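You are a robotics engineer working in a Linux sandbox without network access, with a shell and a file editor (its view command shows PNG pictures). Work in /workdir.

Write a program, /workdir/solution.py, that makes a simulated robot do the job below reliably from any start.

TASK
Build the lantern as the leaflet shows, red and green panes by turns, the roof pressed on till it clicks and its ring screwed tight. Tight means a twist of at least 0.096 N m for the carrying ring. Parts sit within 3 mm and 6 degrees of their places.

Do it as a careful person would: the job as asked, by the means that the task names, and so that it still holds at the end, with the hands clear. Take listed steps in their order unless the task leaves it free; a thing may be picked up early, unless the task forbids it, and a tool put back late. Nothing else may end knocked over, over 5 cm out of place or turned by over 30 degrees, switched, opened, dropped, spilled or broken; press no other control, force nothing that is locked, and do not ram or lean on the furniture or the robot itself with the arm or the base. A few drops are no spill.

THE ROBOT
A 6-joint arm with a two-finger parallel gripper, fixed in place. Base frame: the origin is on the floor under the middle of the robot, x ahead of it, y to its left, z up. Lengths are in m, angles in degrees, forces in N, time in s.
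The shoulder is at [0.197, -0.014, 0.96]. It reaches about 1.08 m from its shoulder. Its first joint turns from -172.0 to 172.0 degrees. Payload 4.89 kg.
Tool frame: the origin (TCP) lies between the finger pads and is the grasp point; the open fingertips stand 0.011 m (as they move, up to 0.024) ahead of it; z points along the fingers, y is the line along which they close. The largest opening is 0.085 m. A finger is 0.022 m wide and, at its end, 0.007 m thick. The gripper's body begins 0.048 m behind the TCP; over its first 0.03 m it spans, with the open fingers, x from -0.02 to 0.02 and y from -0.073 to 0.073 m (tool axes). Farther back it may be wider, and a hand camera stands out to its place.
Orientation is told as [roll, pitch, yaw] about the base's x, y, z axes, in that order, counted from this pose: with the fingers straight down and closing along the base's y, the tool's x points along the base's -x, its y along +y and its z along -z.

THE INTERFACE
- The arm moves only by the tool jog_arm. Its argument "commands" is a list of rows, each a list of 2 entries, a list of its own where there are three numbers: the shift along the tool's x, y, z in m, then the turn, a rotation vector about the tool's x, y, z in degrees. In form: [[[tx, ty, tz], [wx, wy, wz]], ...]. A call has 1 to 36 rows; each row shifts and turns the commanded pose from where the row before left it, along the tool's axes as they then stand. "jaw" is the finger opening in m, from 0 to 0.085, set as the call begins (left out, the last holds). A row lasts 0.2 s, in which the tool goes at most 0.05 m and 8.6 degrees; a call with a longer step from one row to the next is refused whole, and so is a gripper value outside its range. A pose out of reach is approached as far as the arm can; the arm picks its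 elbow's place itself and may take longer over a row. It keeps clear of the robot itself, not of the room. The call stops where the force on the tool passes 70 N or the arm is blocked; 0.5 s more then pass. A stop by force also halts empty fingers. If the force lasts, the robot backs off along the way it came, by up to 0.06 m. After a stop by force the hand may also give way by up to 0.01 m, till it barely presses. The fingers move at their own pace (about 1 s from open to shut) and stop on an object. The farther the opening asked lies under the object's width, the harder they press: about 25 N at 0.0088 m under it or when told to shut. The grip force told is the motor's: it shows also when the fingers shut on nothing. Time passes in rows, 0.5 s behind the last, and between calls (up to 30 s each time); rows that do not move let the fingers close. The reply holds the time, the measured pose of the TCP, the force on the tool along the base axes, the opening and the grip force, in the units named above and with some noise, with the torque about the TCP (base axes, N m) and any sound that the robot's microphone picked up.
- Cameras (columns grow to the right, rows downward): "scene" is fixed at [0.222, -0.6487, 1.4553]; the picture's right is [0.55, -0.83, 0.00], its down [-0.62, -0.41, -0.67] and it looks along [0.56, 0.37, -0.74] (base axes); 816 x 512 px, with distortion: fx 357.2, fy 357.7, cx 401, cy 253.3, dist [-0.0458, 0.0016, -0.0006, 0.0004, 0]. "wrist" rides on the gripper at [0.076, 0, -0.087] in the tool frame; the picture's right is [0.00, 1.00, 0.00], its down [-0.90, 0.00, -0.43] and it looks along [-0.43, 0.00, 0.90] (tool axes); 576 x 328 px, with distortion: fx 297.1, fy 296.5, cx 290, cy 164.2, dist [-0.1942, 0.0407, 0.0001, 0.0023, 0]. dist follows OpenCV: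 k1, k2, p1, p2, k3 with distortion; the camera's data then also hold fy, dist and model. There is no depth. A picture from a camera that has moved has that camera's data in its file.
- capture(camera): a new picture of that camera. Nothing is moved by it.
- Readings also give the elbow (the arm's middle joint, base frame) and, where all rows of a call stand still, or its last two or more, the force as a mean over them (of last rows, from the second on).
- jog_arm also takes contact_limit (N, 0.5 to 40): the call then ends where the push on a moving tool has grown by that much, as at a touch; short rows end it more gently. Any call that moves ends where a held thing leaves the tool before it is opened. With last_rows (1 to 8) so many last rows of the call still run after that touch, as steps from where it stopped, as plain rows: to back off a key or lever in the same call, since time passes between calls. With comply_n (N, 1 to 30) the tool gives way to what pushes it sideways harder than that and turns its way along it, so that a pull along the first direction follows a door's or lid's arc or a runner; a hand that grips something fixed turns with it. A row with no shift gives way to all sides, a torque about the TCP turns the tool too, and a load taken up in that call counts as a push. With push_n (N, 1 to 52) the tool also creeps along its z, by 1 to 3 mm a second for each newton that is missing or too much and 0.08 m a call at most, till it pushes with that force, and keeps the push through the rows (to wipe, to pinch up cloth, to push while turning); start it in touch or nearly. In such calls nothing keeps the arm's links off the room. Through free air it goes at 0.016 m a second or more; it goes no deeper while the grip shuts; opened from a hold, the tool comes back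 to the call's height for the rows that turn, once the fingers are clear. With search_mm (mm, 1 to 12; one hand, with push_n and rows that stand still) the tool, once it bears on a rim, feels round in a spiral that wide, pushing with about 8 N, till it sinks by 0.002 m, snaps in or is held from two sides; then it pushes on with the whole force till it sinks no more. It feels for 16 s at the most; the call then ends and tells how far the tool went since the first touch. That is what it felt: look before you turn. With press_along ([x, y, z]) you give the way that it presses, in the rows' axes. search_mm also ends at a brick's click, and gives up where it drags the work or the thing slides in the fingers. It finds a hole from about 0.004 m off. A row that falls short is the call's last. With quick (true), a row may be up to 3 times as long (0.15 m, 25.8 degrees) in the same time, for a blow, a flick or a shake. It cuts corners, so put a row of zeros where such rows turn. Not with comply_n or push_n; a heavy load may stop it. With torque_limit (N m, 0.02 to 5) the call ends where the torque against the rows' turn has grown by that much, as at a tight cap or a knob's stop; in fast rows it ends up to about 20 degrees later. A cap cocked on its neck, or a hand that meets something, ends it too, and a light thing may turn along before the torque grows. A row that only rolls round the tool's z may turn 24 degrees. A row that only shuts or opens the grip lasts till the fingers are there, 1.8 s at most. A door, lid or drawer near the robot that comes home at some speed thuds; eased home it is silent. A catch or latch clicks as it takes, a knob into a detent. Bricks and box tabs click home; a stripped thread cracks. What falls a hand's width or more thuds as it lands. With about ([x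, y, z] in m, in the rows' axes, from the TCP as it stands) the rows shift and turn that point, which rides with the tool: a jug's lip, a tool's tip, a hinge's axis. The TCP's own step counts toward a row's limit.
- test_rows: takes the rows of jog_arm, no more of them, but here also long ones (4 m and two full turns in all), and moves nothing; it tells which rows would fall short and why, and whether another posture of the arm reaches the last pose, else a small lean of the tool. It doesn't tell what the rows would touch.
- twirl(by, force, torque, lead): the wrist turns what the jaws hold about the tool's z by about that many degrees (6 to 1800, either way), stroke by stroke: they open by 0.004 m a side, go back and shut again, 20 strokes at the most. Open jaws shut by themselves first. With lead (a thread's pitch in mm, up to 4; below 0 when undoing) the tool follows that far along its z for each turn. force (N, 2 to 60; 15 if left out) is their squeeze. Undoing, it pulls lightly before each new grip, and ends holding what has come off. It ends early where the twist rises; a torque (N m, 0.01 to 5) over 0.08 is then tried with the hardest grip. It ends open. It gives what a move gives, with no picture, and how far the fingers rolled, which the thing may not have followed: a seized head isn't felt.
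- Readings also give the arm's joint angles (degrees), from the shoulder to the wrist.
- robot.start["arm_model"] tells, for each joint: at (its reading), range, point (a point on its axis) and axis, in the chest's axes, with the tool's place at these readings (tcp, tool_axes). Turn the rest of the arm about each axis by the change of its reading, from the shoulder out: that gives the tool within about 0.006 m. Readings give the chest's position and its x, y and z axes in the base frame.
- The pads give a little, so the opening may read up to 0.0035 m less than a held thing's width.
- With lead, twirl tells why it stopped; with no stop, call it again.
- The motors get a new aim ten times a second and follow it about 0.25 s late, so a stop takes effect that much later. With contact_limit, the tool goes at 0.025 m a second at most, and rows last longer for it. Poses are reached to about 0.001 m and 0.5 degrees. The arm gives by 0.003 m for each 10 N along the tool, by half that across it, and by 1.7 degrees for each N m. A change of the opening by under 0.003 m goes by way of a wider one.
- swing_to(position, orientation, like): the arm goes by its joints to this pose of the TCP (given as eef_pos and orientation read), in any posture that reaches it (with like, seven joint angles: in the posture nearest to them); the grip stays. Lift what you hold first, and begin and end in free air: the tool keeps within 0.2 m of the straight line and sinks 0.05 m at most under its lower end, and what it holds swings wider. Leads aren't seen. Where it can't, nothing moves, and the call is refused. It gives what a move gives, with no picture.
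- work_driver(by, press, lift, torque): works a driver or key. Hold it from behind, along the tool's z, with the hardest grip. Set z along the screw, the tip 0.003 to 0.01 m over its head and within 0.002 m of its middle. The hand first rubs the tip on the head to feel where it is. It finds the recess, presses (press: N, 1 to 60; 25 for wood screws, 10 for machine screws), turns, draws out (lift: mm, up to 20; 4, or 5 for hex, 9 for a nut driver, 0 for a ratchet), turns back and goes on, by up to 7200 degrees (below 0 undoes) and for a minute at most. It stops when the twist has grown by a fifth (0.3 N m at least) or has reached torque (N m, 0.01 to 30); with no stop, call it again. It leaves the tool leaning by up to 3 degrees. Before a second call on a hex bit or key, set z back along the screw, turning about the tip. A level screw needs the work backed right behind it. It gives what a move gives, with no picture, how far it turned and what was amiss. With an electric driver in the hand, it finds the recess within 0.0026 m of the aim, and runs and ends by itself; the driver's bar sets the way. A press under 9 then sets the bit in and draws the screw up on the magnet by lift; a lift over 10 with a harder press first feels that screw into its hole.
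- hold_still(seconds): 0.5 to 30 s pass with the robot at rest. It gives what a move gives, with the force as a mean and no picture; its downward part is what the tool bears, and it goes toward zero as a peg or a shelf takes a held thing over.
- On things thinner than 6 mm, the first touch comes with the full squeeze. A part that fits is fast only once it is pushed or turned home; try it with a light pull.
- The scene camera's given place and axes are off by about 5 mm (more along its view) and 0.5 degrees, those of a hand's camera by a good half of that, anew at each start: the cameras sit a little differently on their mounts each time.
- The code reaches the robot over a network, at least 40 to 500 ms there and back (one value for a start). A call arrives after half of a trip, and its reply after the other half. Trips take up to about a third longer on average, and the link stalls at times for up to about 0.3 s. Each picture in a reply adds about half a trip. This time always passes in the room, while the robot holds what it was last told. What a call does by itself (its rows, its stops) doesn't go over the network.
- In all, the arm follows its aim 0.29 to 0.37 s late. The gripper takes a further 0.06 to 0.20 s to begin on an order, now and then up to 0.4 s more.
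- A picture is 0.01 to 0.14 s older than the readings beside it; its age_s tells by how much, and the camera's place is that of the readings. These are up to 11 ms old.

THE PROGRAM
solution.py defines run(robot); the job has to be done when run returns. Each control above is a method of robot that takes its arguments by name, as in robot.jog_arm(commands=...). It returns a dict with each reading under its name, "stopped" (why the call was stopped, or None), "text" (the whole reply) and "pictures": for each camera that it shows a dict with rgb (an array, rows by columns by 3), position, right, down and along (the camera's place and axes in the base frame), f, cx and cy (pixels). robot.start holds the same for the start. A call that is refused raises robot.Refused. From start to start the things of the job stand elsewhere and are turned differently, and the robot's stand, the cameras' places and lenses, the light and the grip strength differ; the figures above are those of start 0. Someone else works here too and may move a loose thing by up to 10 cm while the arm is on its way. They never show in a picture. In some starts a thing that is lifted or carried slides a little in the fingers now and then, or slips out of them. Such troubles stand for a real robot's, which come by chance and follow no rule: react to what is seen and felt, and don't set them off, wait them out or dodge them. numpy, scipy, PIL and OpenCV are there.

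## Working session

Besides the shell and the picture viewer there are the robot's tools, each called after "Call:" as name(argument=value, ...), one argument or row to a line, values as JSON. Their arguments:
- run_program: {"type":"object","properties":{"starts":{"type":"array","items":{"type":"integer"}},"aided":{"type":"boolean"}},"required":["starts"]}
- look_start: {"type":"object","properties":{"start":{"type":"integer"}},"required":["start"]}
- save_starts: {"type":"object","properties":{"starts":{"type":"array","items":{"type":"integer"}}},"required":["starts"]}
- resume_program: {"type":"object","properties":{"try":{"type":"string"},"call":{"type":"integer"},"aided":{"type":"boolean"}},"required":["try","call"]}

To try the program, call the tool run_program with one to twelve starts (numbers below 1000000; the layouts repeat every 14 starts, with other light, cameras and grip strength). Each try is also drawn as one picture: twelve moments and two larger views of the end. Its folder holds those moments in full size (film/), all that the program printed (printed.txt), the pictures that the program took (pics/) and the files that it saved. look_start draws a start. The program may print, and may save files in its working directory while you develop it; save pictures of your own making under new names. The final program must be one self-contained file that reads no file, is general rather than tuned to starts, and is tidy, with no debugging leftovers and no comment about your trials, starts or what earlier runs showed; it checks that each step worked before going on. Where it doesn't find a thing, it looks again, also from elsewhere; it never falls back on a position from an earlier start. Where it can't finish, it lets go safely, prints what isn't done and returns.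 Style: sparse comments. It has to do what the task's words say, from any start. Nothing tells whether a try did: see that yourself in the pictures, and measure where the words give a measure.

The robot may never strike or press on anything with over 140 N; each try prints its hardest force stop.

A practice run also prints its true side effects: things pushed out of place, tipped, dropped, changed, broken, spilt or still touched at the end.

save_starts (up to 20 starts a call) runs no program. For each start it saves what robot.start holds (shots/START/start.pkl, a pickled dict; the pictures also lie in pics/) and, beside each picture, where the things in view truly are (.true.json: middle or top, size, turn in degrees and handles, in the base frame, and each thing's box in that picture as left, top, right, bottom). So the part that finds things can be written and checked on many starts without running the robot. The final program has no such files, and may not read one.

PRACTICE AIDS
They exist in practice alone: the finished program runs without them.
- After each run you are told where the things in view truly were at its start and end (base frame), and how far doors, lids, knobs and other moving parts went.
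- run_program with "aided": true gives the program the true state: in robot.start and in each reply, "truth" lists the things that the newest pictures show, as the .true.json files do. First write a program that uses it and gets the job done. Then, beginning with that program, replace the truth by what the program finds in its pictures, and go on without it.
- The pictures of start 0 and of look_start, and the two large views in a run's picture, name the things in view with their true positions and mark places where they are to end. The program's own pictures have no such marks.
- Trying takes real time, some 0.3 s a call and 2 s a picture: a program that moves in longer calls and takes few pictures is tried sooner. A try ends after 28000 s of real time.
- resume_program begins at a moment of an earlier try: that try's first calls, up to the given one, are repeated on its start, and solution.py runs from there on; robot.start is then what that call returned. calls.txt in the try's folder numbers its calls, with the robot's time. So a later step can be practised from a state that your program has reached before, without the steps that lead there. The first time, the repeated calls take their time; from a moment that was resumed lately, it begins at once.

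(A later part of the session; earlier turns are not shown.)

```bash
cd /workdir; cat dev/sh.sh; cat dev/stat.sh
```

```text
#!/bin/bash
f=/workdir/runs/$1/log.txt
flt() { grep -v -E "\*\* +\{'hardest|as much as was asked \{'hardest" $f; }
if [ "$2" = "" ]; then flt | grep -E "\*\*|!|END|>seek|>drag|>set_down|Trace|Error|File|Stopped|>install|rest |locate|DROP|SKIP|close_on.*False|lower_into  -> False|TRUTH.*tilt ([1-9][0-9]|[3-9])" | grep -v -E "!take|!install|!deliver|!grip|!close_on|!lower|!set_down|'snap'|slipped out|Lost it isn't where it stood$^" | sed -E 's/ t0\.[0-9]>/>/g; s/>install ([a-z]*).*/>\1/; s/ +/ /g; s/stopped in row//; s/locate.*-> /locate /; s/rest .*None/rest/; s/close_on.*->/close_on/; s/\.[0-9]+ #/ #/; s/; the fingers.*//' | cut -c1-130 | awk '{ if ($3 ~ /^>(cup|tea|red|green|band|roof|ring)$/) printf "%s@%d ", $3, $1; else printf "\n%s\n", $0 }' | grep -v '^$' | head -${N:-30}
else flt | awk -v a=$2 -v b=${3:-1e9} '$1>=a && $1<=b' | grep -v -E ">sight|sight  ->" | sed 's/ t0\.[0-9]>/>/g; s/sight_sheet .*-> (/sheet (/; s/settle .*None/settle/; s/feel .*->/feel/; s/locate.*-> /locate /; s/rest .*None/rest/; s/  */ /g' | cut -c1-150 | head -${N:-45}; fi
#!/bin/bash
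for d in /workdir/runs/$1_*; do echo "${d##*/} [$(head -3 $d/printed.txt)] twist=$(grep mean_twist $d/log.txt | tail -1 | awk '{print $NF}') slips=$(grep 'slipped out' $d/log.txt | awk '{print $1}' | uniq | wc -l) finds=$(grep -c '>find' $d/log.txt) noin=$(grep -c 'lower_into  -> False' $d/log.txt) miss=$(grep -c 'close_on.*-> False' $d/log.txt) pop=$(grep -c "'pop'" $d/log.txt) thud=$(grep -c thud $d/log.txt)"; done
```

```bash
cd /workdir && N=120 dev/sh.sh 033_start126 335 640
```

```text
 336.2 #173 feel True <712.2 -392.0 824.0 y37.5> F[ 0.2 -0.1 0.5]
 336.2 #173 lower_into -> True 
 336.2 #173 deliver -> True 
 338.4 #174 let_go -> None F[0.11 0. 0.02]
 339.9 #175 >install band,<53.6 0.0 80.0 y90.0>,(0,180),110.00
 339.9 #175 >grip band@<459.0 -418.6 748.0 y-225.3>
 344.1 #177 snap 31
 344.1 #177 sheet (<459.4 -417.9 748.0 y-225.3>,0.90) d[ 0.2 -0.75 0. ]
 349.4 #180 settle miss[ 0.45 -0.3 0.42]
 351.9 #181 feel False <458.9 -417.5 782.2 y-45.3> F[ 0.3 -0.4 -0.7]
 351.9 #181 settle miss[ 0.45 -0.4 -0.38]
 354.1 #182 grip -> 3.10 
 354.1 #182 close_on (<459.4 -417.9 781.8 y-45.3>,16,2.90,True) -> True 
 355.9 #183 >deliver <53.6 0.0 80.0 y90.0>,(0,180),30.00
 360.5 #185 snap 32
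 360.5 #185 sheet (<732.7 -343.2 870.3 y-262.6>,0.69) d[0. 0. 1.25]
 360.5 #185 refine <679.8 -349.4 740.0 y7.5> [0.92] d<-0.2 0.0 0.0 y0.0>
 360.5 #185 base_stayed -> True 
 360.5 #185 >lower_into <733.2 -342.5 820.0 y-262.6>,30.00
 363.5 #187 settle miss[ 0.43 -0.11 -0.05]
 367.3 #189 feel True <732.5 -341.0 883.3 y-82.6> F[ 0.5 -0.4 0. ]
 367.3 #190 snap 33
 367.3 #190 sheet (<732.6 -341.6 850.3 y-262.6>,0.79) d[ 0. -0. 0.75]
 372.8 #191 ** stopped in row 3: it sank and bears again, or is held from two sides {'the tool went since the first touch': [0.0013, -0.0006, -0.029]}
 372.8 #191 lower_into -> True 
 372.8 #191 deliver -> True 
 374.3 #192 let_go -> None F[-0.04 0.18 0.08]
 375.7 #193 >install band,<26.8 46.5 80.0 y-210.0>,(0,180),110.00
 375.7 #193 >grip band@<431.0 -446.2 748.0 y-225.3>
 379.1 #195 snap 34
 379.1 #195 sheet (<430.9 -446.4 748.0 y-225.3>,0.85) d[0. 0.25 0. ]
 385.4 #199 settle miss[ 0.59 0.59 -0.58]
 388.0 #200 feel False <430.3 -446.9 782.4 y-45.4> F[-0.3 0.1 0. ]
 390.8 #202 settle miss[ 0.49 -0.41 0.22]
 393.0 #203 grip -> 2.90 
 393.0 #203 close_on (<430.9 -446.4 781.8 y-45.3>,16,2.90,True) -> True 
 394.8 #204 >deliver <26.8 46.5 80.0 y-210.0>,(0,180),30.00
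 399.5 #206 snap 35
 399.5 #206 sheet (<701.3 -299.7 869.8 y-202.5>,0.81) d[0. 0. 0.25]
 399.5 #206 refine <680.1 -349.5 740.0 y7.5> [0.9] d<0.1 -0.1 0.0 y0.0>
 399.5 #206 base_stayed -> True 
 399.5 #206 >lower_into <700.6 -299.9 820.0 y-202.6>,30.00
 402.5 #208 settle miss[0.24 0.3 0.1 ]
 411.8 #213 feel True <700.5 -299.2 853.6 y-22.5> F[-0.5 0.9 0.3]
 411.8 #213 lower_into -> True 
 411.8 #213 deliver -> True 
 413.4 #214 let_go -> None F[-0.05 0.59 0.33]
 414.8 #215 >install band,<-26.8 46.5 80.0 y-150.0>,(0,180),110.00
 414.8 #215 >grip band@<402.4 -474.5 748.0 y-225.3>
 418.4 #217 snap 36
 418.4 #217 sheet (<402.9 -474.6 748.0 y-225.3>,0.84) d[-0.4 -0.25 0. ]
 424.8 #221 settle miss[ 0.47 0.49 -0.08]
 427.4 #222 feel False <402.4 -474.5 781.6 y-45.4> F[-0.3 -0.1 0.3]
 427.4 #222 settle miss[ 0.57 -0.11 0.22]
 429.5 #223 grip -> 3.30 
 429.5 #223 close_on (<402.9 -474.6 781.8 y-45.3>,16,2.90,True) -> True 
 431.3 #224 >deliver <-26.8 46.5 80.0 y-150.0>,(0,180),30.00
 436.3 #226 snap 37
 436.3 #226 sheet (<646.7 -307.3 869.8 y-142.6>,0.39) d[ 0.2 0. -0.5]
 436.3 #226 refine <680.1 -349.5 740.0 y7.5> [0.93] d<0.1 -0.1 -0.0 y0.1>
 436.3 #226 base_stayed -> True 
 436.3 #226 >lower_into <647.4 -306.8 820.0 y-142.6>,30.00
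 442.0 #230 settle miss[0.3 0.23 0.2 ]
 445.5 #232 feel True <646.3 -307.6 883.5 y37.4> F[-0.2 0.1 -0.1]
 445.5 #233 snap 38
 445.5 #233 sheet (<646.7 -307.3 849.6 y-142.6>,0.31) d[ 0. 0. -0.5]
 462.4 #234 ** stopped in row 3: it sank and bears again, or is held from two sides {'the tool went since the first touch': [-0.0062, 0.0052, -0.0395]
 462.4 #234 lower_into -> True 
 462.4 #234 deliver -> True 
 463.9 #235 let_go -> None F[-0.31 0.67 3.49]
 465.5 #236 >install band,<-53.6 0.0 80.0 y-90.0>,(0,180),110.00
 465.5 #236 >grip band@<374.1 -502.4 748.0 y-225.3>
 469.7 #238 snap 39
 469.7 #238 sheet (<374.6 -502.9 748.0 y-225.3>,0.87) d[-0.6 -0. 0. ]
 474.6 #241 settle miss[0.06 0.14 0.22]
 477.2 #242 feel False <375.1 -502.7 781.8 y-45.2> F[-0.7 0.1 0. ]
 477.2 #242 settle miss[-0.64 -0.16 0.02]
 479.1 #243 grip -> 2.90 
 479.1 #243 close_on (<374.6 -502.9 781.8 y-45.3>,16,2.90,True) -> True 
 480.8 #244 >deliver <-53.6 0.0 80.0 y-90.0>,(0,180),30.00
 485.4 #246 snap 40
 485.4 #246 sheet (<626.9 -355.2 870.9 y-262.5>,0.69) d[0. 0. 0.75]
 485.4 #246 refine <680.4 -347.8 740.0 y5.8> [0.96] d<0.6 1.5 0.0 y-1.6>
 485.4 #246 base_stayed -> False 
 485.4 #246 >measure_base 
 489.9 #248 snap 41
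 495.4 #250 snap 42
 501.0 #252 snap 43
 501.0 #252 refine <680.5 -348.0 740.0 y5.8> [0.86 0.97 0.84] d<0.7 1.3 0.0 y-1.6>
 508.6 #254 snap 44
 508.6 #254 sheet (<627.8 -353.6 869.0 y-263.9>,0.70) d[0. 0. 1.]
 508.6 #254 refine <680.3 -347.8 740.0 y5.8> [0.92] d<-0.2 0.2 0.0 y-0.0>
 508.6 #254 base_stayed -> True 
 508.6 #254 >lower_into <627.1 -353.4 820.0 y-264.2>,30.00
 511.5 #256 settle miss[ 0.28 0.29 -0.7 ]
 515.4 #258 feel True <627.1 -353.0 881.0 y-84.3> F[ 0.6 0.2 -0.4]
 515.4 #259 snap 45
 515.4 #259 sheet (<627.3 -353.0 848.5 y-264.3>,0.69) d[-0.2 0. 1. ]
 532.7 #260 ** stopped in row 3: it sank and bears again, or is held from two sides {'the tool went since the first touch': [-0.0007, -0.0017, 0.0]} <
 532.7 #260 lower_into -> True 
 532.7 #260 deliver -> True 
 534.5 #261 let_go -> None F[0.32 0. 0.26]
 535.8 #262 >install band,<-26.8 -46.5 80.0 y-30.0>,(0,180),110.00
 535.8 #262 >grip band@<345.7 -530.6 748.0 y-225.3>
 539.2 #264 snap 46
 539.2 #264 sheet (<346.2 -531.1 748.0 y-225.3>,0.86) d[-0.8 -0. 0. ]
 543.2 #266 settle miss[-0.23 -0.04 -0.08]
 545.7 #267 feel False <346.5 -531.4 782.4 y-45.0> F[0.5 0.5 1.2]
 545.7 #267 settle miss[-0.23 0.26 -0.58]
 547.9 #268 grip -> 2.70 
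 547.9 #268 close_on (<346.2 -531.1 781.8 y-45.3>,16,2.90,True) -> True 
 549.6 #269 >deliver <-26.8 -46.5 80.0 y-30.0>,(0,180),30.00
 554.6 #271 snap 47
 554.6 #271 sheet (<658.6 -397.8 871.7 y-204.5>,0.77) d[0. 0. 0.75]
 554.6 #271 refine <679.8 -349.4 740.0 y6.1> [0.88] d<-0.8 -1.3 0.0 y0.4>
 554.6 #271 base_stayed -> False 
 554.6 #271 >measure_base 
 560.5 #273 snap 48
 566.0 #275 snap 49
 571.7 #277 snap 50
```

```bash
cd /workdir && cat src/p1_geom.py src/p3_arm.py; cat dev/wrap.py
```

```text
"""Builds the lantern: cup, tea light, red panes, green panes, bands, roof, ring.

Lengths are in mm and angles in degrees; only the class Arm speaks metres.
A pose is a 4 x 4 matrix. A thing's origin lies in the middle of its underside.
"""
from collections import namedtuple
from copy import copy
from functools import lru_cache
from itertools import cycle, product

import cv2
import numpy as np
from scipy.spatial.transform import Rotation

# Sizes of the kit's parts.
FLOOR, POST_TOP, POST_RADIUS, CHANNEL, BASE_RADIUS = 18.0, 110.0, 62.7, 53.65, 75.0
SHEET_WIDTH, SHEET_THICK, PANE_HEIGHT, BAND_HEIGHT = 53.0, 3.0, 62.0, 28.0
RACK_WIDTH, RACK_LENGTH, RACK_HEIGHT, SLOT_FLOOR = 60.0, 238.0, 16.0, 8.0
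SLOTS = np.arange(-100.0, 101.0, 40.0)
CUP_HEIGHT, TEA_HEIGHT, STUD_TOP, PEG_TOP, HOOP_WIDTH = 50.2, 17.0, 73.5, 28.0, 35.0
TEA_SEAT, ROOF_SEAT, RING_START, RING_PITCH = 61.0, 102.0, 172.4, 1.0
STEM_WIDTH, LEAFLET_HEIGHT = 14.2, 280.0

NAMES = {"base": "base", "cup": "candle cup", "tea": "tea light", "red": "red pane", "green": "green pane",
         "band": "pierced band", "roof": "roof", "ring": "carrying ring"}
UP = np.array([0.0, 0.0, 1.0])


class Trouble(Exception):
    """A step can't be finished."""


class Lost(Trouble):
    """The part is not where it was thought to be: not in the hand, or not in its place."""


def wrap(angle, period=360.0, near=0.0):
    return (angle - near + period / 2) % period - period / 2 + near


def heading(vector):
    return np.degrees(np.arctan2(vector[1], vector[0]))


def towards(angle):
    return np.array([np.cos(np.radians(angle)), np.sin(np.radians(angle)), 0.0])


def pose(place=(0, 0, 0), turn=(0, 0, 0)):
    result = np.eye(4)
    result[:3, :3] = Rotation.from_rotvec(np.radians(turn)).as_matrix()
    result[:3, 3] = place
    return result


def standing(place, yaw=0.0):
    return pose(place, (0, 0, yaw))


def tool_pose(place, yaw, lean=0.0):
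    """Fingers down, then leaned towards the heading yaw; the camera looks that way too."""
    return standing(place, yaw) @ pose(turn=(0, 180 - lean, 0))


def raised(frame, height):
    return pose(UP * height) @ frame


def at(frame):
    return frame[:3, 3]


def yaw_of(frame):
    return heading(frame[:3, 1]) - 90


def turn_between(first, second):
    return np.degrees(Rotation.from_matrix(first[:3, :3].T @ second[:3, :3]).as_rotvec())


def tilt_of(frame):
    return np.degrees(np.arccos(np.clip(frame[2, 2], -1, 1)))


def apply(frame, points):
    return np.asarray(points) @ frame[:3, :3].T + at(frame)


def inverse(frame):
    return np.linalg.inv(frame)


def length(vector):
    return np.linalg.norm(vector, axis=-1)


def lathe(profile, sides=36):
    angles = np.radians(30 + np.arange(sides) * 360 / sides)
    stretch = 1 / np.cos(np.pi / sides)
    return np.array([[r * stretch * np.cos(a), r * stretch * np.sin(a), z]
                     for r, z in profile for a in angles])


def box(xs, ys, zs):
    return np.array([[x, y, z] for x in xs for y in ys for z in zs], float)


def prism(half_width, section):
    return np.array([[x, y, z] for x in (-half_width, half_width) for y, z in section], float)


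def hoop(radius, wire, height, pieces=18):
    a, b = np.meshgrid(np.linspace(0, 2 * np.pi, pieces + 1), np.arange(10) * np.pi / 5, indexing="ij")
    out = radius + wire * np.cos(b)
    rings = np.stack([out * np.cos(a), wire * np.sin(b), height + out * np.sin(a)], -1)
    return [rings[i:i + 2].reshape(-1, 3) for i in range(pieces)]


def base_shape():
    parts = [lathe([(64.5, 10.5), (64.5, 14.5), (62.2, 16.8)], 6)]
    for side in range(6):
        spin = standing((0, 0, 0), 60 * side)
        for sign in (1, -1):
            parts.append(apply(spin, box((50.0, 57.3), (23 * sign, 29.1 * sign), (16.8, POST_TOP))))
        parts.append(apply(spin, lathe([(2.9, 16.8), (2.9, POST_TOP)], 12) + towards(30) * POST_RADIUS))
    return parts


def slabs(width, depth, height, across=1, along=1):
    """A box, cut into smaller ones."""
    xs, ys = np.linspace(-width / 2, width / 2, across + 1), np.linspace(-depth / 2, depth / 2, along + 1)
    return [box(xs[i:i + 2], ys[j:j + 2], (0, height)) for i in range(across) for j in range(along)]


def racked_shape(height):
    return [slabs(SHEET_WIDTH, SHEET_THICK, height)[0] + (0, y, SLOT_FLOOR) for y in SLOTS]


def placed(frame, shape):
    return [apply(frame, part) for part in shape]


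# A shape is a list of convex parts.
SHEETS = {"red": PANE_HEIGHT, "green": PANE_HEIGHT, "band": BAND_HEIGHT}
SHAPES = {
    "base": base_shape(),
    "roof": [lathe([(62.6, 0), (62.6, 11.1), (54.5, 15.6)], 6),
             lathe([(54.5, 15.6), (42.8, 32.7), (27.9, 44.8), (12.2, 51)], 6),
             lathe([(12.2, 40), (12.2, 64.5)]), lathe([(2.2, 50), (2.2, STUD_TOP)], 12)],
    "cup": [lathe([(15.8, 0), (15.8, 1.4), (7.1, 8.5)]), lathe([(7.1, 5), (7.1, 40)]),
            lathe([(7.1, 32.8), (22.2, 42.6), (22.2, CUP_HEIGHT)])],
    "ring": [lathe([(10.15, 0), (10.15, 3.1), (7.3, 5.7)], 24),
             lathe([(7.3, 3), (7.3, 13.4), (3, 16.4)], 24)] + hoop(14.9, 2.63, 31),
    "tea": [lathe([(19, TEA_HEIGHT - 0.01), (19, TEA_HEIGHT)])],
    "rack": slabs(RACK_WIDTH, RACK_LENGTH, RACK_HEIGHT),
    **{kind: slabs(SHEET_WIDTH, SHEET_THICK, height) for kind, height in SHEETS.items()},
}
RACK_TABS = [box((-13, 13), (side * 116, side * 146), (0, 8)) for side in (1, -1)]
LYING_TILTS = {"cup": (80, 180), "ring": (101,)}
PERIOD = {"base": 60, "roof": 60, "ring": 180, "rack": 180}

# The same things as the hand has to keep clear of them.
BULK = {**SHAPES, "rack": slabs(RACK_WIDTH - 6, RACK_LENGTH + 30, RACK_HEIGHT - 3, 3, 14),
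        "tea": [lathe([(19, 0), (19, TEA_HEIGHT)])],
        **{kind: slabs(SHEET_WIDTH, SHEET_THICK, height, 8) for kind, height in SHEETS.items()}}


def fingertip(opening):
    """How far the fingertips stand ahead of the TCP."""
    return 24 - 57.15 + np.sqrt(57.15 ** 2 - (opening / 2 - 5.5) ** 2)


def finger_shape(opening):
    y, z = opening / 2, fingertip(opening)
    finger = [prism(11, [(y, z), (y + 7, z), (y + 7.5, z - 37), (y, z - 37)]),
              prism(7.5, [(y + 7, z - 3), (y + 14, z - 16), (y + 15, z - 37), (y + 7, z - 37)]),
              prism(13.5, [(y + 1, z - 37), (y + 16, z - 33), (y + 31, z - 48), (y + 1, z - 50)]),
              prism(19.5, [(y + 1, z - 41), (y + 10, z - 38), (y + 31, z - 50), (66, -72), (66, -90), (7, -90)])]
    return finger + [part * (1, -1, 1) for part in finger]


# The arm's links.
PAN_AXIS, UPPER_ARM, FOREARM, SIDESTEP, WRIST, HAND = np.array([60.0, 0.0, 960.0]), 425, 392, 134, 100, 242
STRETCH, ROLL_LIMIT, SITE_RADIUS = 812, 170, 828
STILL = [[0, 0, 0], [0, 0, 0]]


def radius(place):
    return length(np.asarray(place)[..., :2] - PAN_AXIS[:2])


def bearing(place):
    return heading(np.asarray(place)[:2] - PAN_AXIS[:2])


def polar(distance, angle, z):
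    return PAN_AXIS * (1, 1, 0) + towards(angle) * distance + UP * z


class Posture:
    """How the arm stands for a pose of the tool."""

    def __init__(self, tool):
        x, z = tool[:3, 0], tool[:3, 2]
        wrist = at(tool) - HAND * z
        self.pan = bearing(wrist) - np.degrees(np.arcsin(SIDESTEP / max(radius(wrist), SIDESTEP)))
        side = towards(self.pan + 90)
        ahead = np.cross(z, side) / length(np.cross(z, side))
        self.roll = np.degrees(np.arctan2(-x @ np.cross(z, ahead), -x @ ahead))
        self.chain = [at(tool) - 150 * z, wrist, wrist - WRIST * ahead, wrist - WRIST * ahead - SIDESTEP * side]
        self.stretch = length(self.chain[-1] - PAN_AXIS)
        self.possible = self.stretch < STRETCH and abs(self.roll) < ROLL_LIMIT

    def balls(self):
        """The wrist and the forearm as balls: x, y, z, radius."""
        way = (self.chain[-1] - PAN_AXIS) / self.stretch
        along = min((UPPER_ARM ** 2 - FOREARM ** 2 + self.stretch ** 2) / (2 * self.stretch), UPPER_ARM)
        upward = np.cross(way, towards(self.pan + 90))
        chain = self.chain + [PAN_AXIS + way * along + upward * np.sqrt(UPPER_ARM ** 2 - along ** 2)]
        centres = np.vstack([np.linspace(a, b, int(length(b - a) / 25) + 2) for a, b in zip(chain, chain[1:])])
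        housing = self.chain[-1] - np.outer((0, 20), towards(self.pan + 90))
        return np.vstack([np.c_[centres, np.full(len(centres), 48.0)], np.c_[housing, np.full(2, 66.0)]])


@lru_cache(maxsize=64)
def hand_balls(opening):
    """The fingers, the gripper's body and the camera as balls in the tool's frame."""
    points = []
    for part in finger_shape(opening):
        for side in part.reshape(2, -1, 3):
            points += [np.linspace(a, b, int(length(b - a) / 6) + 1, endpoint=False)
                       for a, b in zip(side, np.roll(side, -1, 0))]
    points = np.vstack(points)
    points = np.vstack([points[points[:, 0] > 0] * (share, 1, 1) for share in (-1, -0.5, 0, 0.5, 1)])
    body = [(0, 0, -70, 22), (0, 0, -125, 55), (76, 0, -87, 34), (50, 0, -115, 28)]
    collar = [(*(towards(angle) * 40 - UP * 94), 17) for angle in range(0, 360, 24)]
    return np.vstack([np.c_[points, np.ones(len(points))], body, collar])


def columns(parts):
    """Upright cylinders around the parts: x, y, radius, top."""
    return np.array([[*p[:, :2].mean(0), length(p[:, :2] - p[:, :2].mean(0)).max(), p[:, 2].max()] for p in parts])


def all_balls(tool, hand):
    return np.vstack([np.c_[apply(tool, hand[:, :3]), hand[:, 3]], Posture(tool).balls()])


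def lowest(tool, hand, arm=False):
    balls = all_balls(tool, hand) if arm else np.c_[apply(tool, hand[:, :3]), hand[:, 3]]
    return (balls[:, 2] - balls[:, 3]).min()


def clearance(tool, hand, obstacles, ample=15.0):
    """The least gap between the obstacles and the hand or the arm, up to an ample one."""
    gaps = [ample]
    balls = all_balls(tool, hand)
    for group in (balls[balls[:, 3] <= 1], balls[balls[:, 3] > 1]):
        middle = group[:, :2].mean(0)
        span = (length(group[:, :2] - middle) + group[:, 3]).max() + ample
        near = obstacles[(length(obstacles[:, :2] - middle) - obstacles[:, 2] < span)
                         & (obstacles[:, 3] > (group[:, 2] - group[:, 3]).min() - ample)]
        aside = length(group[:, None, :2] - near[:, :2]) - near[:, 2]
        above = group[:, 2:3] - near[:, 3]
        gap = np.where((aside > 0) & (above > 0), np.hypot(aside, above), np.maximum(aside, above))
        gaps.append((gap - group[:, 3:]).min(initial=ample))
    return min(gaps)


def within_reach(tool):
    """The pose, leaned outward as little as the arm needs."""
    axis = towards(bearing(at(tool)) - 90)
    for lean in np.arange(0, 40, 0.5):
        leaned = pose(at(tool), axis * lean) @ pose(-at(tool)) @ tool
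        if Posture(leaned).stretch < STRETCH + 1:
            return leaned
    return tool


def waypoints(start, goal, step):
    """Poses along a straight line, with the hand turning the way that its last joint allows."""
    def numbers(tool):
        axis = np.cross(-UP, tool[:3, 2])
        swing = axis * np.degrees(np.arctan2(length(axis), -tool[2, 2])) / max(length(axis), 1e-9)
        posture = Posture(tool)
        return np.r_[at(tool), swing, wrap(yaw_of(pose(turn=-swing) @ tool), near=posture.pan - posture.roll)]

    first, last = numbers(start), numbers(goal)
    change = last - first
    count = int(np.ceil(max(length(change[:3]) / step, (length(change[3:6]) + abs(change[6])) / 7, 0.01)))
    return [within_reach(pose(v[:3], v[3:6]) @ tool_pose((0, 0, 0), v[6]))
            for v in np.linspace(first, last, count + 1)[1:]]


class Arm:
    def __init__(self, robot):
        self.robot, self.eye = robot, Eye()
        self.holding = self.latched = False
        self.read(robot.start)

    def read(self, reply):
        turn = Rotation.from_euler("xyz", reply["orientation"], degrees=True).as_rotvec()
        self.tool = pose(np.array(reply["eef_pos"]) * 1000, np.degrees(turn)) @ pose(turn=(0, 180, 0))
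        self.opening, self.squeeze = reply["gripper_width"] * 1000, reply["grasp_force"]
        self.force = np.array(reply.get("mean force", reply["ft_force"]), float)
        self.twist = -np.array(reply["wrist_torque"], float) @ self.tool[:3, 2]
        self.stopped = reply.get("stopped") or ""
        if "leant on" in reply["text"]:
            self.stopped += " the arm leant on something"
        self.listen(reply)

    def listen(self, reply):
        """The roof's catch snaps as it takes and pops as it lets go."""
        heard = str(reply.get("heard"))
        if "snap" in heard or "pop" in heard:
            self.latched = heard.rfind("snap") > heard.rfind("pop")

    def look(self):
        reply = self.robot.capture(camera="wrist")
        self.listen(reply)
        return Shot(reply["pictures"]["wrist"], self.tool, self.opening, self.eye)

    def jog(self, rows, opening=None, **options):
        """Runs rows given in mm and degrees. True if something stopped them."""
        if opening is not None:
            options["jaw"] = float(np.clip(opening, 0, 85)) / 1000
        for first in range(0, len(rows), 36):
            commands = [[[float(v) / 1000 for v in shift], [float(v) for v in turn]]
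                        for shift, turn in rows[first:first + 36]]
            self.read(self.robot.jog_arm(commands=commands, **options))
            if self.holding and (self.opening < self.holding - 1.5 or "left the tool" in self.stopped):
                self.holding = False
                raise Lost("it slipped out of the fingers")
            if self.stopped:
                return True
        return False

    def follow(self, frames, **options):
        rows = []
        for before, after in zip([self.tool] + frames, frames):
            shift, turn = at(inverse(before) @ after), turn_between(before, after)
            count = int(max(length(shift) / 49, length(turn) / 8.5)) + 1
            rows += [[pose(turn=-turn * k / count)[:3, :3] @ shift / count, turn / count] for k in range(count)]
        return self.jog(rows, **options)

    def move(self, goal, step=40, **options):
        return self.follow(waypoints(self.tool, goal, step), **options)

    def travel(self, goal, height, opening=None):
        """Up to that height, across, and down to the goal."""
        height = max(height, min(at(self.tool)[2], at(goal)[2]))
        frames, start = [], self.tool
        for stop in (raised(start, max(height - at(start)[2], 0)), raised(goal, max(height - at(goal)[2], 0)), goal):
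            if length(at(stop) - at(start)) + length(turn_between(start, stop)) > 1:
                frames += waypoints(start, stop, 30 if self.holding else 42)
                frames.append(frames[-1])
                start = stop
        if self.follow(frames or [goal], opening=opening):
            raise Trouble("the arm was stopped on its way: " + self.stopped)

    def settle(self, goal, ahead=20.0, tolerance=0.45, tries=6):
        """Brings the point so far ahead of the TCP onto that of the goal, by the arm's own readings."""
        point = np.array([0, 0, ahead])
        if length(at(goal) - at(self.tool)) > 3:
            self.move(goal, 15)
        for _ in range(tries):
            miss, turn = apply(goal, point) - apply(self.tool, point), turn_between(self.tool, goal)
            turn = 0.7 * turn * (length(turn) > 0.45)
            if length(miss[:2]) < tolerance and abs(miss[2]) < min(1.2, 0.3 + tolerance) and not turn.any():
                break
            self.jog([[0.7 * miss @ self.tool[:3, :3] - np.cross(np.radians(turn), point), turn], STILL])

    def feel(self, way, stages, limit):
        """Goes along a way in stages of (distance, step), past light rubbing. True if it met something."""
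        origin, ends = at(self.tool), np.cumsum([distance for distance, _ in stages])
        for _ in range(8):
            before = gone = (at(self.tool) - origin) @ way
            rows = []
            while gone < ends[-1] - 0.2:
                step = min(stages[np.searchsorted(ends, gone + 0.1)][1], ends[-1] - gone)
                rows.append([way @ self.tool[:3, :3] * step, (0, 0, 0)])
                gone += step
            if not self.jog(rows, contact_limit=limit):
                return False
            if (at(self.tool) - origin) @ way - before < 0.8:
                break
        return True

    def grip(self):
        self.jog([STILL] * 3, opening=0)
        return self.opening

    def ease_grip(self, squeeze):
        """From the full grip on a thin part down to that squeeze."""
        self.jog([STILL] * 3, opening=self.opening * (1 - squeeze / max(self.squeeze, 2 * squeeze)))

    def release(self, opening):
        self.holding = False
        self.jog([STILL] * 2, opening=opening)


# ---- development logging ----
import pickle as _pk, time as _tm, traceback as _tb
_JT = open('joints.txt', 'w', buffering=1); _LOG = open('log.txt', 'w', buffering=1); _S = {'n': 0, 'd': 0, 't': 0, 'calls': -1, 'truth': {}}
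np.set_printoptions(precision=2, suppress=True, linewidth=220)
def _f(v):
    if isinstance(v, Thing): return '%s@%s' % (v.kind, _f(v.frame))
    if isinstance(v, np.ndarray) and v.shape == (4, 4): return '<%.1f %.1f %.1f y%.1f t%.1f>' % (*at(v), yaw_of(v), np.degrees(np.arccos(min(abs(v[2, 2]), 1))))
    if isinstance(v, np.ndarray): return str(v) if v.size < 13 else '..'
    if isinstance(v, (float, np.floating)): return '%.2f' % v
    if isinstance(v, (tuple, list)): return '(' + ','.join(_f(x) for x in v) + ')' if len(v) < 5 else '..'
    if isinstance(v, (int, str, bool, type(None), np.integer, np.bool_)): return str(v)
    return '.'
def _log(*a): print('%6.1f #%d' % (_S['t'], _S['calls']), ' ' * _S['d'] + ' '.join(map(str, a)), file=_LOG)
def _trace(owner, name, enter=False, extra=None):
    fn = owner[name] if isinstance(owner, dict) else getattr(owner, name)
    def w(*a, **k):
        args = ','.join(_f(x) for x in a if _f(x) != '.')
        if enter: _log('>' + name, args)
        _S['d'] += 1
        try: r = fn(*a, **k)
        except Exception as e:
            _S['d'] -= 1; _log('!' + name, type(e).__name__, e); raise
        _S['d'] -= 1
        if not enter or r is not None: _log(name, args if not enter else '', '->', _f(r), extra(a, r) if extra else '')
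        return r
    if isinstance(owner, dict): owner[name] = w
    else: setattr(owner, name, w)
_refine = refine
def refine(*a, **k):
    r = _refine(*a, **k)
    if not _S.get('quiet'): _log('refine', _f(r[0]), r[1], 'd' + _f(inverse(a[2]) @ r[0]))
    return r
_locate = locate
def locate(*a):
    _S['quiet'] = 1
    _pk.dump(dict(kind=a[0], n=_S['n'], count=len(a[1]), z=a[2].z, centre=a[3].place([a[3].count / 2] * 2), known=a[4], searched=a[5] if len(a) > 5 else ()), open('loc_%03d.pkl' % _S['n'], 'wb'))
    try: return _locate(*a)
    finally: _S['quiet'] = 0
_trace(globals(), 'sight_sheet', extra=lambda a, r: 'd' + _f(at(inverse(a[1]) @ r[0])))
for _n in 'survey seek_base measure_base find sight grip set_down drag_base lower_into deliver install press_roof screw_ring tighten give_up recover'.split(): _trace(Job, _n, enter=True)
for _n in 'base_stayed mean_twist close_on'.split(): _trace(Job, _n)
for _n in 'detect locate resting_place choose_site'.split(): _trace(Bench, _n)
_trace(Bench, 'rest', extra=lambda a, r: _f(a[1]) + ' mid' + _f(np.vstack(a[1].parts()).mean(0)))
_trace(Job, 'let_go', extra=lambda a, r: 'F' + _f(a[0].arm.force))
_trace(Arm, 'feel', extra=lambda a, r: _f(a[0].tool) + ' F' + _f(a[0].force)); _trace(Arm, 'grip')
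_trace(Arm, 'settle', extra=lambda a, r: 'miss' + _f(apply(a[1], (0, 0, a[2] if len(a) > 2 else 20)) - apply(a[0].tool, (0, 0, a[2] if len(a) > 2 else 20))))
_read = Arm.read
def _read2(self, reply):
    _read(self, reply); _S['rep'] = reply; _S['t'] = reply['time']; _S['calls'] += 1
    odd = {k: v for k, v in reply.items() if k not in ('stopped', 'text', 'time', 'eef_pos', 'orientation', 'ft_force', 'wrist_torque', 'gripper_width', 'grasp_force', 'joint angles', 'elbow', "joints allow a turn about the tool's z of", 'chest position', 'chest axes', 'truth', 'pictures', 'mean force', 'arm_model') and not k.startswith('stopped') and 'so far' not in k}
    if odd or (self.stopped and 'as much as was asked' not in self.stopped): _log('**', self.stopped.split('; the comm')[0], odd, _f(self.tool), 'w%.1f' % self.opening)
    _JT.write('%.1f #%d %s %s w%.1f F%s T%s %s\n' % (_S['t'], _S['calls'], _f(self.tool), reply['joint angles'], self.opening, reply.get('mean force', reply['ft_force']), reply['wrist_torque'], self.stopped[:60]))
    if abs(reply['joint angles'][6] - Posture(self.tool).roll) > 3: _log('** roll', reply['joint angles'], Posture(self.tool).roll)
Arm.read = _read2
def _truth(ts):
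    for t in ts:
        n = t['name']; c = np.array(t['centre']) * 1000; sheet = 'pane' in n or 'band' in n
        old = _S['truth'].setdefault(n, [])
        if not sheet: del old[:-1]
        if not any(length(c - o) < 1.8 and abs(t['tilt'] - ot) < 3 for o, ot in old):
            if not sheet or t['tilt'] > 2 or not any(abs(c[2] - z) < 1.1 for z in (779, 762)): _log('TRUTH', n, c, 'yaw', t['yaw'], 'tilt', t['tilt'])
            old.append((c, t['tilt']))
_run = run
def run(robot):
    class R:
        Refused = robot.Refused; start = robot.start
        def __getattr__(self, n): return getattr(robot, n)
        def capture(self, **k):
            rep = robot.capture(**k); d = dict(rep['pictures'][k['camera']])
            _truth(rep.get('truth') or []); _S['calls'] += 1; out = rep; rep = {**_S['rep'], **rep}
            Rm = Rotation.from_euler('xyz', rep['orientation'], degrees=True).as_matrix() @ np.diag([-1., 1, -1])
            d.update(p=np.array(rep['eef_pos']), R=Rm, rep={a: b for a, b in rep.items() if a != 'pictures'}, mount=_S['eye'].mount, wood=_S['eye'].wood)
            _pk.dump(d, open('snap_%03d_x.pkl' % _S['n'], 'wb')); _log('snap', _S['n']); _S['n'] += 1
            return out
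    _init = Eye.__init__
    def _i(self): _init(self); _S['eye'] = self
    Eye.__init__ = _i
    t0 = _tm.time()
    try: _run(R())
    except Exception: _tb.print_exc(); _log(_tb.format_exc())
    _log('END real %.0f s, cpu %.0f' % (_tm.time() - t0, _tm.process_time()), 'mount', _f(at(_S['eye'].mount)))
```

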